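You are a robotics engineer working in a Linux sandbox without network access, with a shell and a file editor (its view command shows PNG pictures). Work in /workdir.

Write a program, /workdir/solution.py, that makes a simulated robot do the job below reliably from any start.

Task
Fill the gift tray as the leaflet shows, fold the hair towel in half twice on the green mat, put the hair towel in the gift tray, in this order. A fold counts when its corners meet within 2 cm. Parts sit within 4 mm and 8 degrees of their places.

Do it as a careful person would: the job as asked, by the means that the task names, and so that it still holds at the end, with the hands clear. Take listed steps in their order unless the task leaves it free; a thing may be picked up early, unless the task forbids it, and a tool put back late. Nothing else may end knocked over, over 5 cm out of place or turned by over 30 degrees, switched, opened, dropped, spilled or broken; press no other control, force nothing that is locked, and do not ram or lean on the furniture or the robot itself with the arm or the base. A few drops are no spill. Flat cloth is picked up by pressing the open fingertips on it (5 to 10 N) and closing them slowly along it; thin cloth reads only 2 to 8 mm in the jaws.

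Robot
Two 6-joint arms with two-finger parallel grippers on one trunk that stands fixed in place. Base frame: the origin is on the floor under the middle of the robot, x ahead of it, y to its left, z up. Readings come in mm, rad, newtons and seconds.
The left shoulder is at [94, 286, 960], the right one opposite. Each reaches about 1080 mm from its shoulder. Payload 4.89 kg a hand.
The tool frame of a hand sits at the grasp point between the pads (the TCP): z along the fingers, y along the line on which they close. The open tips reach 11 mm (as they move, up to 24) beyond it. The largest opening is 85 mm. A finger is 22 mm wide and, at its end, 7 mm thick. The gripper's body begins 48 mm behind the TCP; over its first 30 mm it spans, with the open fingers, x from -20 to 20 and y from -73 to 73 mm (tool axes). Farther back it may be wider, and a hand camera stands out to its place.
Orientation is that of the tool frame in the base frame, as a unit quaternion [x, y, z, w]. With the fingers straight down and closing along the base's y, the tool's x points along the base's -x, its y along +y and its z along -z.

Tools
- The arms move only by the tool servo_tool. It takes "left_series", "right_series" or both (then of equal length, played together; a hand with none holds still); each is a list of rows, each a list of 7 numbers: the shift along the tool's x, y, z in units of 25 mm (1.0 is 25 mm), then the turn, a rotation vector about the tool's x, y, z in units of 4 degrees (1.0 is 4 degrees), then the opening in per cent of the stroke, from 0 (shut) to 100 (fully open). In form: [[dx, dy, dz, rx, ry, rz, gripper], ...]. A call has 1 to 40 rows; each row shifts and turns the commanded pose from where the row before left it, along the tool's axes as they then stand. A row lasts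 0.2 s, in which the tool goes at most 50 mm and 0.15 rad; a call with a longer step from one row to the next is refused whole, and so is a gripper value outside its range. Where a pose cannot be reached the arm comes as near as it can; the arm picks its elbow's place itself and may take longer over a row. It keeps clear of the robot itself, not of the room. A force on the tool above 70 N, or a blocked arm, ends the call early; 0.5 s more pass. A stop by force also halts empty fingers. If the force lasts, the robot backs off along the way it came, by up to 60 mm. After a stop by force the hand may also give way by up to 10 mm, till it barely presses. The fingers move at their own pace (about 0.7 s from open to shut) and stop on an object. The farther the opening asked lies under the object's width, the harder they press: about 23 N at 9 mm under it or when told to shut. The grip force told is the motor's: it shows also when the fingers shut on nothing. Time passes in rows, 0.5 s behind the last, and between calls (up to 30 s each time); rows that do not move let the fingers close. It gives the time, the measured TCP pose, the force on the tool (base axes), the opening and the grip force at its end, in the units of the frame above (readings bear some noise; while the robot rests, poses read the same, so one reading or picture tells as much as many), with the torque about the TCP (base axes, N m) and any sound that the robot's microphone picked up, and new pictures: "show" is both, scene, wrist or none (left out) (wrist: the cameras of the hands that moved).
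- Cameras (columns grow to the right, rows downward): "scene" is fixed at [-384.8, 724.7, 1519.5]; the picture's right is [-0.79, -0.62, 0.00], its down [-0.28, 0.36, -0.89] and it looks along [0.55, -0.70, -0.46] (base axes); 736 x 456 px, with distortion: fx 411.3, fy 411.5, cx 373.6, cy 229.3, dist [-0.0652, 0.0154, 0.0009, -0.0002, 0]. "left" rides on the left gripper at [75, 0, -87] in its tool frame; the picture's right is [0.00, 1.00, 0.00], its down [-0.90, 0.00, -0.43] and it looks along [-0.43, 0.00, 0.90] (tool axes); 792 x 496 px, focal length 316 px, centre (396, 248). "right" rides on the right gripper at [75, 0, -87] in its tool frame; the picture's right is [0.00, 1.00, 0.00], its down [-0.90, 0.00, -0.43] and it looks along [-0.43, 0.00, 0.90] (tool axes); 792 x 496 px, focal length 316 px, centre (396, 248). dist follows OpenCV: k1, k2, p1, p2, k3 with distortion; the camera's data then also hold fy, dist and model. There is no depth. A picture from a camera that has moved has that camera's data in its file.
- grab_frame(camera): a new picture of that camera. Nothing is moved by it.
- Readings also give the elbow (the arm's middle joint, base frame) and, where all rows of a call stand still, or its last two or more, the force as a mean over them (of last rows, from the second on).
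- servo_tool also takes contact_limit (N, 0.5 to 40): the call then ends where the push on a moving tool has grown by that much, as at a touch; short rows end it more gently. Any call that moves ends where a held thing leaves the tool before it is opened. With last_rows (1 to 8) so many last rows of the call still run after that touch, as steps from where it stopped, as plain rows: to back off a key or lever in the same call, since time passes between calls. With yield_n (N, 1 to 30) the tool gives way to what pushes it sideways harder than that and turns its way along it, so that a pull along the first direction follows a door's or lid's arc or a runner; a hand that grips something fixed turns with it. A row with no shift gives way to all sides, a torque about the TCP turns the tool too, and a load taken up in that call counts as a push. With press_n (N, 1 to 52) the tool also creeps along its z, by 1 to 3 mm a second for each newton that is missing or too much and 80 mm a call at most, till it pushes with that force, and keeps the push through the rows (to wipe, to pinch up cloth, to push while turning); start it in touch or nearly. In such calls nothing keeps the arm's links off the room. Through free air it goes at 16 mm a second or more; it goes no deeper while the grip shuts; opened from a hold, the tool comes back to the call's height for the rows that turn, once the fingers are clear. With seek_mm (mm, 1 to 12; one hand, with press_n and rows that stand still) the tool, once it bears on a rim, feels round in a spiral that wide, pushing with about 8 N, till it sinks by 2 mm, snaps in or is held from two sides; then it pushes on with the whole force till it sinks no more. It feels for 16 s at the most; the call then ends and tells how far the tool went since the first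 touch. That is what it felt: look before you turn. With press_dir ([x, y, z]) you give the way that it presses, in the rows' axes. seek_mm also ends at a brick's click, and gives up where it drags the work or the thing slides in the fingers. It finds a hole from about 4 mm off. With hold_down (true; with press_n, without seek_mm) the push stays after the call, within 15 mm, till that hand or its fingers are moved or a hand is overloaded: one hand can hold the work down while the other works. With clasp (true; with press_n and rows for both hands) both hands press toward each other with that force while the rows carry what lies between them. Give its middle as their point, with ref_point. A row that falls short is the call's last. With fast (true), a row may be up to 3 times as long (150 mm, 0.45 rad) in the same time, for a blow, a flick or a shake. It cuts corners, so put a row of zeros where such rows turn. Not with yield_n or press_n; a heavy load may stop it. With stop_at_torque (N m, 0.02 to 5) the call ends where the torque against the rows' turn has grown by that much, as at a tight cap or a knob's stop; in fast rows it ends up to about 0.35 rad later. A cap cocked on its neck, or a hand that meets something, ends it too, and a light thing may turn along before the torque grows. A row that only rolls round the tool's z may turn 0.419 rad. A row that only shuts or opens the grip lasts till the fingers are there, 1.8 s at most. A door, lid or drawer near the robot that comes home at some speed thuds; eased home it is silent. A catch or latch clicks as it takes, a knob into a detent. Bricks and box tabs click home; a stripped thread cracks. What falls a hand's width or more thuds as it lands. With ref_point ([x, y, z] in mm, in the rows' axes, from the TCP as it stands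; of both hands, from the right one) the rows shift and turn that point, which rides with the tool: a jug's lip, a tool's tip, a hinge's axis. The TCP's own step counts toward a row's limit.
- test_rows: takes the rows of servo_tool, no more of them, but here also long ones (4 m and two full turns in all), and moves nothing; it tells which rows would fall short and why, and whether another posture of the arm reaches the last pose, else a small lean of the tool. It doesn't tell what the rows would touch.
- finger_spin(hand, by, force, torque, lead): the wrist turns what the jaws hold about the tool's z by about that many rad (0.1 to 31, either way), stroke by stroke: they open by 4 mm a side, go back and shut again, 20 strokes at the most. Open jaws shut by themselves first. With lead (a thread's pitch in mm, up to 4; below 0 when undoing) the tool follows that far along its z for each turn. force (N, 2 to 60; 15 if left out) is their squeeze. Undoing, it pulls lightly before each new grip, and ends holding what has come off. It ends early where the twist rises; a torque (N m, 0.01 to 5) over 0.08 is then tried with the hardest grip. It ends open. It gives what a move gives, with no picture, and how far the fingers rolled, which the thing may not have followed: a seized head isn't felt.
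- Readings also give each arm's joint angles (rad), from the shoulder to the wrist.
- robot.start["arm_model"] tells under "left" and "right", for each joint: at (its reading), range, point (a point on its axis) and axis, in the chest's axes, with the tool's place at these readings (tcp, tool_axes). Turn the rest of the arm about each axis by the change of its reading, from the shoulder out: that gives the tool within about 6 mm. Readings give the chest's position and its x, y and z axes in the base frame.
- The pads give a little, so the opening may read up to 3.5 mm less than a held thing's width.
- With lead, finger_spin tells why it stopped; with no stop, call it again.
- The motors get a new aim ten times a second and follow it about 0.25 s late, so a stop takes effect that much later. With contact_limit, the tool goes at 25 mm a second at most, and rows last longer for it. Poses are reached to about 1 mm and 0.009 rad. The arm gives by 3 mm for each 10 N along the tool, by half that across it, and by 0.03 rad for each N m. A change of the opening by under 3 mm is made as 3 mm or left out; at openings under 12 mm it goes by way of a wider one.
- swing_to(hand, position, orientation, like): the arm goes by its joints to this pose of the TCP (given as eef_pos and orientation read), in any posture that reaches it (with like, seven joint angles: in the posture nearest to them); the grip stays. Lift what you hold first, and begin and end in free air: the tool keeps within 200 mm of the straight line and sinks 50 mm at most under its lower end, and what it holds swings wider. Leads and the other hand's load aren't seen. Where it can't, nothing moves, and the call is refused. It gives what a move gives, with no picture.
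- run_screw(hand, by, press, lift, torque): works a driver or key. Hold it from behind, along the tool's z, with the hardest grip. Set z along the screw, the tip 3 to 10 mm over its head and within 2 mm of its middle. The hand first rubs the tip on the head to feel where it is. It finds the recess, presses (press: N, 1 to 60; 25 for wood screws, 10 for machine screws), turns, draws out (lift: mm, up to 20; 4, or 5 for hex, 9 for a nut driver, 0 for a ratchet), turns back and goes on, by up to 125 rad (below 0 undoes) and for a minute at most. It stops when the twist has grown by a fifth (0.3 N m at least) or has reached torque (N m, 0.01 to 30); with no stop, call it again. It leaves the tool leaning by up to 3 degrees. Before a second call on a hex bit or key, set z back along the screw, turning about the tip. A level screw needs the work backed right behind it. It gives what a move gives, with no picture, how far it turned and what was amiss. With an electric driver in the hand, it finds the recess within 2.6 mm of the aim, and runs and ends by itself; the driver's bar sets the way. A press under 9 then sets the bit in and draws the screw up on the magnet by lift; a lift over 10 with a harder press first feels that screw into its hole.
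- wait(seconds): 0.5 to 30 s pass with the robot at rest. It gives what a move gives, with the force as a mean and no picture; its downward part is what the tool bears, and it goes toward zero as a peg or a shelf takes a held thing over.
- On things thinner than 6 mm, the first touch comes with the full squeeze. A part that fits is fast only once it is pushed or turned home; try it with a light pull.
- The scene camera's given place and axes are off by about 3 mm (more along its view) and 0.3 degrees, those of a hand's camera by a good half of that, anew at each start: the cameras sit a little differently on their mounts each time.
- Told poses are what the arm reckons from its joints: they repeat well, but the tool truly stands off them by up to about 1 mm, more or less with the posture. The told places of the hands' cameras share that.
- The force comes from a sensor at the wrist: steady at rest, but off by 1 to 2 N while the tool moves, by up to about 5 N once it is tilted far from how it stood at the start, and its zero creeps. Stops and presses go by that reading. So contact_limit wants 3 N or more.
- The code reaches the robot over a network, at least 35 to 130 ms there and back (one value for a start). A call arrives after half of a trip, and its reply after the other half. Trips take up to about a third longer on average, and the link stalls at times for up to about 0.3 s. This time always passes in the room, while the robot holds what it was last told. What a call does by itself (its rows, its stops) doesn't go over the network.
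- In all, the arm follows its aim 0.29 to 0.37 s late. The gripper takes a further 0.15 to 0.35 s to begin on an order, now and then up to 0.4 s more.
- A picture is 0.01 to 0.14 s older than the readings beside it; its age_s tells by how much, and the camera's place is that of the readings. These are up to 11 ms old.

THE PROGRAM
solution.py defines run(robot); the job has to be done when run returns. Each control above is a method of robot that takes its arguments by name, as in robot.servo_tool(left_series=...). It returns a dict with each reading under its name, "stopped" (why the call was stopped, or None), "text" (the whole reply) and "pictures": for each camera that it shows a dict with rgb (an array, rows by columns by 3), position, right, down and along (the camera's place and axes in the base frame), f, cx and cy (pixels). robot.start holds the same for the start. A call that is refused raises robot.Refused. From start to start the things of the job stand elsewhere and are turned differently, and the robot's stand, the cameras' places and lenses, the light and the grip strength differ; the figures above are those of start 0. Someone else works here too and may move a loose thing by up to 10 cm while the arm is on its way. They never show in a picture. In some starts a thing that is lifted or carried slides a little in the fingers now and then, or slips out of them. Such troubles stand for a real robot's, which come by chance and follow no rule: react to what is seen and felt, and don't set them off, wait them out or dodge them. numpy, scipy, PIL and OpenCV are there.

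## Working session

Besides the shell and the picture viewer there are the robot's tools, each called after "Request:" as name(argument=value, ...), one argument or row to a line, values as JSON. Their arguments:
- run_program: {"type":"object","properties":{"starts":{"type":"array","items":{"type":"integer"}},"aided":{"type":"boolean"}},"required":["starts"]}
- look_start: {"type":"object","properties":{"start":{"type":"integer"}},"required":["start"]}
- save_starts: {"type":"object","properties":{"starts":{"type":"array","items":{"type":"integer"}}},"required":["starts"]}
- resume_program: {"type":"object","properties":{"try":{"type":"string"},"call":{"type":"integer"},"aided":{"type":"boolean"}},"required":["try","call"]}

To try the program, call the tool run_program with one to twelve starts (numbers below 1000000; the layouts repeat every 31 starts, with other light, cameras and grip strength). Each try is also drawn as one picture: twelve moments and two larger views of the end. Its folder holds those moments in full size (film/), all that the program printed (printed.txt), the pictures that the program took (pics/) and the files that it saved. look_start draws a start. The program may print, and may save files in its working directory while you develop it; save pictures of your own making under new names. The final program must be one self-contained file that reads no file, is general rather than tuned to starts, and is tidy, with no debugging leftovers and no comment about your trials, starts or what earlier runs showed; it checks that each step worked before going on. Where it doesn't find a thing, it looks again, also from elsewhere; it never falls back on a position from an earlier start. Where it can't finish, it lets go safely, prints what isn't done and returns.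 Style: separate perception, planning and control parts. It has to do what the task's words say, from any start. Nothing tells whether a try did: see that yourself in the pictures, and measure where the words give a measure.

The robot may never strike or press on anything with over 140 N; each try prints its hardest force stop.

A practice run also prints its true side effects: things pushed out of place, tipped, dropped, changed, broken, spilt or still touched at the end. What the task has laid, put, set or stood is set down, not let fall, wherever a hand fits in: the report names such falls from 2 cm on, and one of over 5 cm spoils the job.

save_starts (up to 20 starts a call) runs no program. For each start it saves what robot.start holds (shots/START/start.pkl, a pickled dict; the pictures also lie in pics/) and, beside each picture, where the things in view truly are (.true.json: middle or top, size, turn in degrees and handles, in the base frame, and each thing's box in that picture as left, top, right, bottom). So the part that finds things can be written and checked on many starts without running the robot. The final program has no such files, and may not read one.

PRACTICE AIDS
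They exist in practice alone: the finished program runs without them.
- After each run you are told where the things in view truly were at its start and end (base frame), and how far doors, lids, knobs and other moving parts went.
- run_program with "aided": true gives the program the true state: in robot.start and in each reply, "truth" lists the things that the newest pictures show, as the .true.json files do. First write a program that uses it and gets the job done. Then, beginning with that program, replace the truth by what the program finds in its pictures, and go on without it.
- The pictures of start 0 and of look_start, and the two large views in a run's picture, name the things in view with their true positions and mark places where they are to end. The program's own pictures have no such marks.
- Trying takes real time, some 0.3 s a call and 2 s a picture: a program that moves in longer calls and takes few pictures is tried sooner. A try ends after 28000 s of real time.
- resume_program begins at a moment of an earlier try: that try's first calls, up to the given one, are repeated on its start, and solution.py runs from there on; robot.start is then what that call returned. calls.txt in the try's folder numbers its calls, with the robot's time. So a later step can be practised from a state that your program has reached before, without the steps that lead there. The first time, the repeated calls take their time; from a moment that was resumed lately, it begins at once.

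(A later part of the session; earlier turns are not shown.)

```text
truly, parts that move: red mailer left inner wall turns from 90 (shut) to 0 (open) degrees: -0 at the start, -0 to -0 on the way, -0 at the end; red mailer left back ear turns from 90 (shut) to 0 (open) degrees: 0 at the start, 0 to 0 on the way, 0 at the end; red mailer left outer wall turns from 90 (shut) to 0 (open) degrees: -0 at the start, -0 to -0 on the way, -0 at the end; red mailer left lid wing turns from 90 (shut) to 0 (open) degrees: 0 at the start, 0 to 0 on the way, 0 at the end; red mailer left front ear turns from 90 (shut) to 0 (open) degrees: -0 at the start, -0 to -0 on the way, -0 at the end; red mailer back wall turns from 90 (shut) to 0 (open) degrees: -0 at the start, -0 to -0 on the way, -0 at the end; red mailer left wall top turns from 90 (shut) to 0 (open) degrees: -0 at the start, -0 to -0 on the way, -0 at the end; red mailer lid turns from 90 (shut) to 0 (open) degrees: -0 at the start, -0 to -0 on the way, -0 at the end
 STOCK sham 28 sham [0.8, -0.8] cond [0.9, -0.2] show [0.1, 0.2] soap [0.6, 2.1]t125 a0.36  
  open-1 [(1,36),(3,30)] [4.5, 6.3];  half 185 [3.8, 5.9];t176 a0.51  
  open+1 [(0,34),(3,59)] [5.9, 9.4];  half 160 [5.9, 8.8];t223 a0.78  
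  open-1 [(1,31),(2,52)] [3.8, 3.8];  half 157 [3.8, 3.8];t268 a0.98 (2,9,566,-1685) [273,269,393,409] [[2,-4],[3,-6],[2,1],[0,3]]
 F1 (81,31,92,(0.4,-8,-32,180),(1.0,8,8,0))  f1 [5.6, 5.9];t321 a0.52 (6,8,-324,279) [143,137,420,427] [[-9,11],[-4,0],[-3,-3],[-2,-12]]
 e0,0#0 e9,0#1  f2 ['l', 0, 0, 28, 0, 130] [9.4]; w0.0/64 w0.0/64 w0.0/64 w0.0/64 w0.0/64 w0.0/64 w0.0/64 w0.9/64 pulled 28t374 a0.27 (10,7,445,0) [150,142,210,221] S14 [[-15,16],[-11,5],[-6,7],[-5,18]]
 e0,10#2 tow r0,0,35,1.1  spine r [8.0];t412 a0.27 (14,9,-162,0) [154,138,210,218] S23 [[-17,11],[-16,-1],[-9,10],[-7,20]]
 e0,16#3 REJECT  MISS l 1.8 [1.8];  fetch [4.5];t460 a0.31  
  open+1 [(1,68),(3,12)] [5.6, 8.0];  half 192 [4.5, 7.3];t515 a0.25  
  MISS r 0.0 [5.2];nip  open-1 [(0,57),(3,72)] [5.2, 7.7];  half 174 [4.9, 4.5];t576 a0.47  
  open+1 [(1,33),(3,52)] [3.8, 7.7];  half 176 [3.8, 6.6];t624 a0.74  
  open+1 [(1,40),(2,42)] [6.3, 6.6];  half 167 [5.9, 4.5];t676 a0.97 (4,13,580,-1693) [274,265,413,390] [[3,0],[3,-3],[4,4],[0,2]]
 F1 (81,31,90,(0.4,-8,-32,180),(1.0,8,8,0))  f1 [6.6, 6.3];t728 a0.52 (8,12,-303,454) [137,137,419,428] [[3,13],[-4,2],[-7,-1],[-3,-16]]
 e0,0#4 e12,0#5  f2 ['l', 0, 0, 28, 0, 130] [10.1]; w0.0/64 w0.0/64 w0.0/64 w0.0/64 w0.1/64 w0.9/58 pulled 20t776 a0.27 (7,6,133,0) [142,144,211,218] S16 [[0,13],[-7,1],[-3,8],[-2,17]]
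 e0,10#6 tow r0,0,35,1.1  spine r [8.8];t814 a0.27 (11,9,-61,0) [142,142,210,223] S17 [[-5,16],[-12,1],[-7,13],[-8,16]]
 e0,12#7Done.

start 985: the program ran to its end; ended at 398 s after 181 calls; force stops 0; side effects: none; picture: runs/057_start985/film.png
truly, at the start (base frame, mm): mini shampoo middle [320.0, -67.0, 782.0], turned 47.0 degrees; mini conditioner middle [429.0, -54.0, 782.0], turned -29.0 degrees; mini shower gel middle [505.0, -71.0, 782.0], turned -100.0 degrees; wrapped soap middle [563.0, -78.0, 760.0], turned -4.0 degrees; hair towel middle [949.0, 51.0, 765.0], its own corners [[957.0, 43.0, 745.0], [1040.0, 167.0, 747.0], [870.0, 121.0, 746.0], [828.0, -71.0, 745.0]], 30% lying open; green mat top [855.0, 75.0, 742.0], turned 0.0 degrees; gift tray top [465.0, 164.0, 745.0], turned -90.0 degrees; gift leaflet middle [675.0, 425.0, 873.0], turned 5.0 degrees; gift tray middle [465.0, 130.0, 757.0], turned -90.0 degrees
truly, at the end (base frame, mm): mini shampoo middle [369.0, 34.0, 787.0], turned 47.0 degrees; mini conditioner middle [426.0, 32.0, 787.0], turned -33.0 degrees; mini shower gel middle [485.0, 34.0, 787.0], turned -100.0 degrees; wrapped soap middle [556.0, 34.0, 765.0], turned -90.0 degrees; hair towel middle [448.0, 167.0, 757.0], its own corners [[545.0, 222.0, 748.0], [561.0, 226.0, 753.0], [547.0, 232.0, 759.0], [543.0, 231.0, 765.0]], 26% lying open; green mat top [855.0, 75.0, 742.0], turned 0.0 degrees; gift leaflet middle [675.0, 425.0, 873.0], turned 5.0 degrees; gift tray middle [467.0, 131.0, 757.0], turned -90.0 degrees
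truly, parts that move: red mailer left inner wall turns from 90 (shut) to 0 (open) degrees: -0 at the start, -0 to -0 on the way, -0 at the end; red mailer left wall top turns from 90 (shut) to 0 (open) degrees: -0 at the start, -0 to -0 on the way, -0 at the end; red mailer left back ear turns from 90 (shut) to 0 (open) degrees: 0 at the start, 0 to 0 on the way, 0 at the end; red mailer left outer wall turns from 90 (shut) to 0 (open) degrees: -0 at the start, -0 to -0 on the way, -0 at the end; red mailer left lid wing turns from 90 (shut) to 0 (open) degrees: 0 at the start, 0 to 0 on the way, 0 at the end; red mailer left front ear turns from 90 (shut) to 0 (open) degrees: -0 at the start, -0 to -0 on the way, -0 at the end; red mailer back wall turns from 90 (shut) to 0 (open) degrees: -0 at the start, -0 to -0 on the way, -0 at the end; red mailer lid turns from 90 (shut) to 0 (open) degrees: -0 at the start, -0 to -0 on the way, -0 at the end
 sham [1.3, 0.1] EARLY conditioner 18.3 [-0. -0.  1.] [-0.2 -0.3] SEEK [ 1.  -1.2 17.2] time: 75.8
left_eef_pos: [426.5, 32.0, 822.2]
left_orientation: [1.0, 0.001, 0.002, 0.002]
left_wrist_force: [-0.2, 0.6, 6.8]
left_mean force: [-1.26, 0.55, 7.1 cond [-0.5, -0.5] show [0.5, 0.1] soap [0.8, 1.1]t148 a0.32  
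  open+1 [(1,33),(3,31)] [6.3, 6.3];  half 189 [3.6, 6.3];t202 a0.59  
  open-1 [(1,44),(2,32)] [3.6, 7.3];  half 167 [2.6, 5.9];t249 a0.99 (5,15,637,-1231) [275,264,401,415] [[1,-1],[-3,0],[1,-3],[-2,-2]]
 F1 (81,31,89,(0.4,-8,-32,180),(1.0,8,8,0))  f1 [5.9, 4.3];t296 a0.54 (7,12,-363,311) [142,139,421,434] [[-15,18],[-5,6],[-6,-4],[-4,-14]]
 e0,0#0 e10,0#1  f2 ['l', 0, 0, 28, 0, 130] [9.6]; w0.0/64 w0.0/64 w0.0/60 w0.0/55 w0.0/52 w1.4/50 pulled 20t345 a0.28 (7,5,527,0) [144,146,209,223] S16 [[-17,17],[-5,6],[-4,10],[-7,18]]
 e0,7#2 tow r0,0,35,1.1  spine r [9.2];t382 a0.28 (13,9,-12,0) [158,146,206,228] S19 [[-21,20],[-17,4],[-11,18],[-12,22]]
 e0,14#3Done.

start 936: the program ran to its end; ended at 844 s after 331 calls; force stops 0; side effects: none; picture: runs/057_start936/film.png
truly, at the start (base frame, mm): mini shampoo middle [645.0, 328.0, 782.0], turned -176.0 degrees; mini conditioner middle [610.0, 273.0, 782.0], turned 113.0 degrees; mini shower gel middle [623.0, 183.0, 782.0], turned -104.0 degrees; wrapped soap middle [641.0, 119.0, 760.0], turned -142.0 degrees; hair towel middle [792.0, -267.0, 762.0], its own corners [[781.0, -276.0, 745.0], [879.0, -386.0, 747.0], [898.0, -163.0, 745.0], [675.0, -134.0, 745.0]], 36% lying open; green mat top [775.0, -155.0, 742.0], turned -90.0 degrees; gift tray top [864.0, 235.0, 745.0], turned 180.0 degrees; gift tray middle [830.0, 235.0, 757.0], turned 180.0 degrees
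truly, at the end (base frame, mm): mini shampoo middle [733.0, 332.0, 787.0], turned -176.0 degrees; mini conditioner middle [733.0, 274.0, 787.0], turned 113.0 degrees; mini shower gel middle [733.0, 217.0, 787.0], turned -104.0 degrees; wrapped soap middle [732.0, 145.0, 765.0], turned -180.0 degrees; hair towel middle [867.0, 246.0, 757.0], its own corners [[931.0, 138.0, 760.0], [932.0, 153.0, 768.0], [928.0, 153.0, 748.0], [938.0, 147.0, 750.0]], 27% lying open; green mat top [775.0, -155.0, 742.0], turned -90.0 degrees; gift tray top [864.0, 235.0, 745.0], turned 180.0 degrees; red mailer left front ear middle [656.0, -628.0, 741.0], turned to -0.0 degrees (shut 90.0, open 0.0)
truly, parts that move: red mailer left front ear turns from 90 (shut) to 0 (open) degrees: -0 at the start, -0 to -0 on the way, -0 at the end; red mailer left inner wall turns from 90 (shut) to 0 (open) degrees: -0 at the start, -0 to -0 on the way, -0 at the end; red mailer left wall top turns from 90 (shut) to 0 (open) degrees: -0 at the start, -0 to -0 on the way, -0 at the end; red mailer left back ear turns from 90 (shut) to 0 (open) degrees: 0 at the start, 0 to 0 on the way, 0 at the end; red mailer left outer wall turns from 90 (shut) to 0 (open) degrees: -0 at the start, -0 to -0 on the way, -0 at the end; red mailer left lid wing turns from 90 (shut) to 0 (open) degrees: 0 at the start, 0 to 0 on the way, 0 at the end; red mailer lid turns from 90 (shut) to 0 (open) degrees: -0 at the start, -0 to -0 on the way, -0 at the end; red mailer back wall turns from 90 (shut) to 0 (open) degrees: -0 at the start, -0 to -0 on the way, -0 at the end
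 sham [0.2, -0.8] cond [0.2, -0.5] show [0.8, 0.2] soap [-0.2, -0.7]t117 a0.37  
  MISS r 0.0 [3.8];  open-1 [(3,32),(1,30)] [3.8, 7.0];  half 185 [3.5, 5.8];t182 a0.55  
  open+1 [(3,31),(0,31)] [8.0, 6.1];  half 166 [8.0, 3.8];t226 a0.51  
nip  open-1 [(3,27),(1,20)] [5.1, 3.8];  half 174 [5.1, 2.9];t272 a0.57  
  open+1 [(2,34),(1,22)] [3.8, 6.7];  half 168 [3.8, 3.8];t316 a1.01 (4,10,-638,1353) [277,275,415,406] [[0,1],[-6,3],[-2,1],[0,1]]
 F1 (23,-26,0,(1.0,8,8,0),(1.0,8,8,0))  f1 [3.8, 3.8];t350 a0.53 (6,12,-285,561) [144,140,418,425] [[-11,12],[-3,4],[-7,1],[-4,-9]]
 e0,0#0 e8,0#1  f2 ['r', 0, 0, 0, 0, 130] [8.3]; w0.2/64 w1.4/64 pulled 7t393 a0.27 (8,6,295,0) [145,145,208,218] S11 [[-13,14],[-5,7],[-9,5],[-10,15]]
 e0,10#2 tow l0,0,35,1.1  spine l [9.9];t427 a0.28 (12,9,-263,0) [156,146,203,226] S20 [[-17,15],[-14,5],[-15,14],[-12,25]]
 e0,18#3 REJECT  fetch [6.1];t466 a0.43  
  open+1 [(0,113),(3,59)] [8.3, 7.7];  half 173 [8.0, 4.5];t513 a0.46  
nip  open-1 [(0,31),(2,33)] [2.9, 3.8];  half 173 [2.9, 3.8];t554 a0.61  
  open+1 [(0,65),(3,15)] [8.3, 4.8];  half 191 [8.0, 4.8];t603 a0.62  
nip  open+1 [(0,50),(3,22)] [4.8, 7.0];  half 192 [4.8, 5.1];t651 a0.82  
  open-1 [(1,33),(2,33)] [4.5, 4.5];  half 170 [3.5, 3.8];t696 a0.99 (5,13,655,-1294) [271,270,401,420] [[0,0],[0,2],[-1,1],[-1,0]]
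 F1 (13,-6,0,(1.0,8,8,0),(1.0,8,8,0))  f1 [3.8, 3.8];t732 a0.52 (5,17,565,-895) [139,138,417,424] [[-2,4],[-12,12],[-4,1],[-3,-4]]
 e0,0#4 e6,0#5  f2 ['r', 0, 0, 0, 0, 130] [9.0]; w0.0/64 w0.0/64 w0.0/64 w0.0/64 w0.9/64 pulled 17t790 a0.27 (9,5,-476,0) [143,145,199,225] S16 [[-2,15],[-13,22],[-9,6],[-12,19]]
 e0,10#6 tow l0,0,35,1.1  spine l [12.8];t826 a0.26 (8,5,-441,0) [147,141,211,204] S15 [[-13,2],[-3,-4],[-10,-13],[-9,2]]
 e0,10#7Done.

start 940: the program ran to its end; ended at 437 s after 191 calls; force stops 0; side effects: none; picture: runs/057_start940/film.png
truly, at the start (base frame, mm): mini shampoo middle [649.0, 354.0, 782.0], turned -78.0 degrees; mini conditioner middle [657.0, 298.0, 782.0], turned 72.0 degrees; mini shower gel middle [633.0, 230.0, 782.0], turned -155.0 degrees; wrapped soap middle [623.0, 145.0, 760.0], turned -171.0 degrees; hair towel middle [760.0, -244.0, 763.0], its own corners [[747.0, -257.0, 745.0], [842.0, -363.0, 747.0], [862.0, -151.0, 745.0], [669.0, -84.0, 745.0]], 35% lying open; green mat top [775.0, -155.0, 742.0], turned -90.0 degrees; gift tray top [864.0, 235.0, 745.0], turned 180.0 degrees; gift tray middle [830.0, 235.0, 757.0], turned 180.0 degrees
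truly, at the end (base frame, mm): mini shampoo middle [733.0, 333.0, 787.0], turned -78.0 degrees; mini conditioner middle [733.0, 275.0, 787.0], turned 72.0 degrees; mini shower gel middle [733.0, 216.0, 787.0], turned -155.0 degrees; wrapped soap middle [733.0, 144.0, 765.0], turned 180.0 degrees; hair towel middle [862.0, 247.0, 757.0], its own corners [[922.0, 153.0, 748.0], [930.0, 148.0, 753.0], [923.0, 140.0, 758.0], [926.0, 154.0, 766.0]], 27% lying open; green mat top [775.0, -155.0, 742.0], turned -90.0 degrees; gift tray top [864.0, 235.0, 745.0], turned 180.0 degrees; red mailer left front ear middle [656.0, -628.0, 741.0], turned to -0.0 degrees (shut 90.0, open 0.0); red mailer left inner wall middle [733.0, -561.0, 741.0], turned to -0.0 degrees (shut 90.0, open 0.0)
truly, parts that move: red mailer left front ear turns from 90 (shut) to 0 (open) degrees: -0 at the start, -0 to -0 on the way, -0 at the end; red mailer left inner wall turns from 90 (shut) to 0 (open) degrees: -0 at the start, -0 to -0 on the way, -0 at the end; red mailer left wall top turns from 90 (shut) to 0 (open) degrees: -0 at the start, -0 to -0 on the way, -0 at the end; red mailer left outer wall turns from 90 (shut) to 0 (open) degrees: -0 at the start, -0 to -0 on the way, -0 at the end; red mailer left back ear turns from 90 (shut) to 0 (open) degrees: 0 at the start, 0 to 0 on the way, 0 at the end; red mailer left lid wing turns from 90 (shut) to 0 (open) degrees: 0 at the start, 0 to 0 on the way, 0 at the end; red mailer back wall turns from 90 (shut) to 0 (open) degrees: -0 at the start, -0 to -0 on the way, -0 at the end; red mailer lid turns from 90 (shut) to 0 (open) degrees: -0 at the start, -0 to -0 on the way, -0 at the end
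 sham [1.1, 1.3] cond [0.2, 0.2] show [0.2, -0.8] soap [0.4, 0.8]t114 a0.36  
  open-1 [(3,33),(1,29)] [4.4, 6.5];  half 187 [4.4, 4.4];t168 a0.56  
  open+1 [(2,35),(1,60)] [7.7, 8.3];  half 176 [6.5, 6.5];t213 a0.84  
  open-1 [(3,34),(0,52)] [4.4, 6.8];  half 152 [4.1, 4.1];t256 a0.96 (13,21,-426,1800) [241,276,379,416] [[19,3],[-2,1],[-1,1],[4,0]]
  open+1 [(2,36),(1,29)] [7.1, 7.1];  half 173 [4.1, 6.0];t308 a1.02 (4,8,-671,1857) [280,278,416,404] [[2,2],[-6,3],[-5,3],[1,2]]
 F1 (22,-26,0,(1.0,8,8,0),(1.0,8,8,0))  f1 [4.1, 4.1];t341 a0.53 (4,11,-331,724) [144,142,422,424] [[-15,12],[-5,4],[-10,1],[-4,-6]]
 e0,0#0 e6,0#1  f2 ['r', 0, 0, 0, 0, 130] [9.2]; w0.0/64 w0.0/64 w1.0/64 pulled 11t385 a0.28 (9,6,455,0) [146,144,210,224] S17 [[-13,23],[-2,16],[-11,6],[-10,21]]
 e0,12#2 tow l0,0,35,1.1  spine l [8.3];t420 a0.27 (9,6,248,0) [148,137,203,223] S14 [[-13,19],[-5,14],[-12,6],[-9,20]]
 e0,10#3Done.
```

```bash
cd /workdir; ls; ls src dev; wc -l src/*.py
```

```text
__pycache__
bay.pkl
dev
flat.pkl
fold1.pkl
fold2.pkl
pics
runs
shots
solution.py
src
src_v1
src_v2
src_v3
src_v4
start0
view
dev:
b.sh
bv.sh
cfg.py
crop.py
dry.py
dry4.py
e1.py
e10.py
e11.py
e12.py
e13.py
e14.py
e15.py
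e16.py
e2.py
e3.py
e4.py
e5.py
e6.py
e7.py
e8.py
e9.py
fake.py
fitcoll.py
fitcoll2.py
fitcoll3.py
geo.py
heaps.py
last.sh
lib0.py
load.py
mk.sh
mkres.py
mkv.sh
model.py
mont.py
note.py
p1_base.py
p2_control.py
pics.sh
res.py
sub.py
summ.py
t2.py
t_close.py
t_col.py
t_cor.py
t_cor2.py
t_cor3.py
t_cor4.py
t_dec.py
t_drop.py
t_drop2.py
t_drop3.py
t_edge.py
t_end.py
t_f1.py
t_f2.py
t_fall.py
t_fov.py
t_heap.py
t_held.py
t_hem.py
t_iv.py
t_kin.py
t_layout.py
t_len.py
t_pre.py
t_reach.py
t_ret.py
t_ret2.py
t_rim.py
t_rim2.py
t_run.py
t_sliver.py
t_soap.py
t_soap2.py
t_soap3.py
t_soap4.py
t_sp.py
t_st.py
t_st2.py
t_stow.py
t_stow2.py
t_stow3.py
t_strip.py
t_wall.py
truth.py
x1.py
x2.py
x3.py
x4.py
x4head.py
x5.py
x6.py
x7.py
x_cloth.py
x_common.py

src:
a_base.py
b_see.py
c_cloth.py
d_plan.py
d_plan2.py
e_control.py
f_tray.py
g_towel.py
h_run.py
   169 src/a_base.py
   288 src/b_see.py
   187 src/c_cloth.py
   265 src/d_plan.py
   323 src/d_plan2.py
   168 src/e_control.py
   268 src/f_tray.py
   285 src/g_towel.py
    16 src/h_run.py
  1969 total
```

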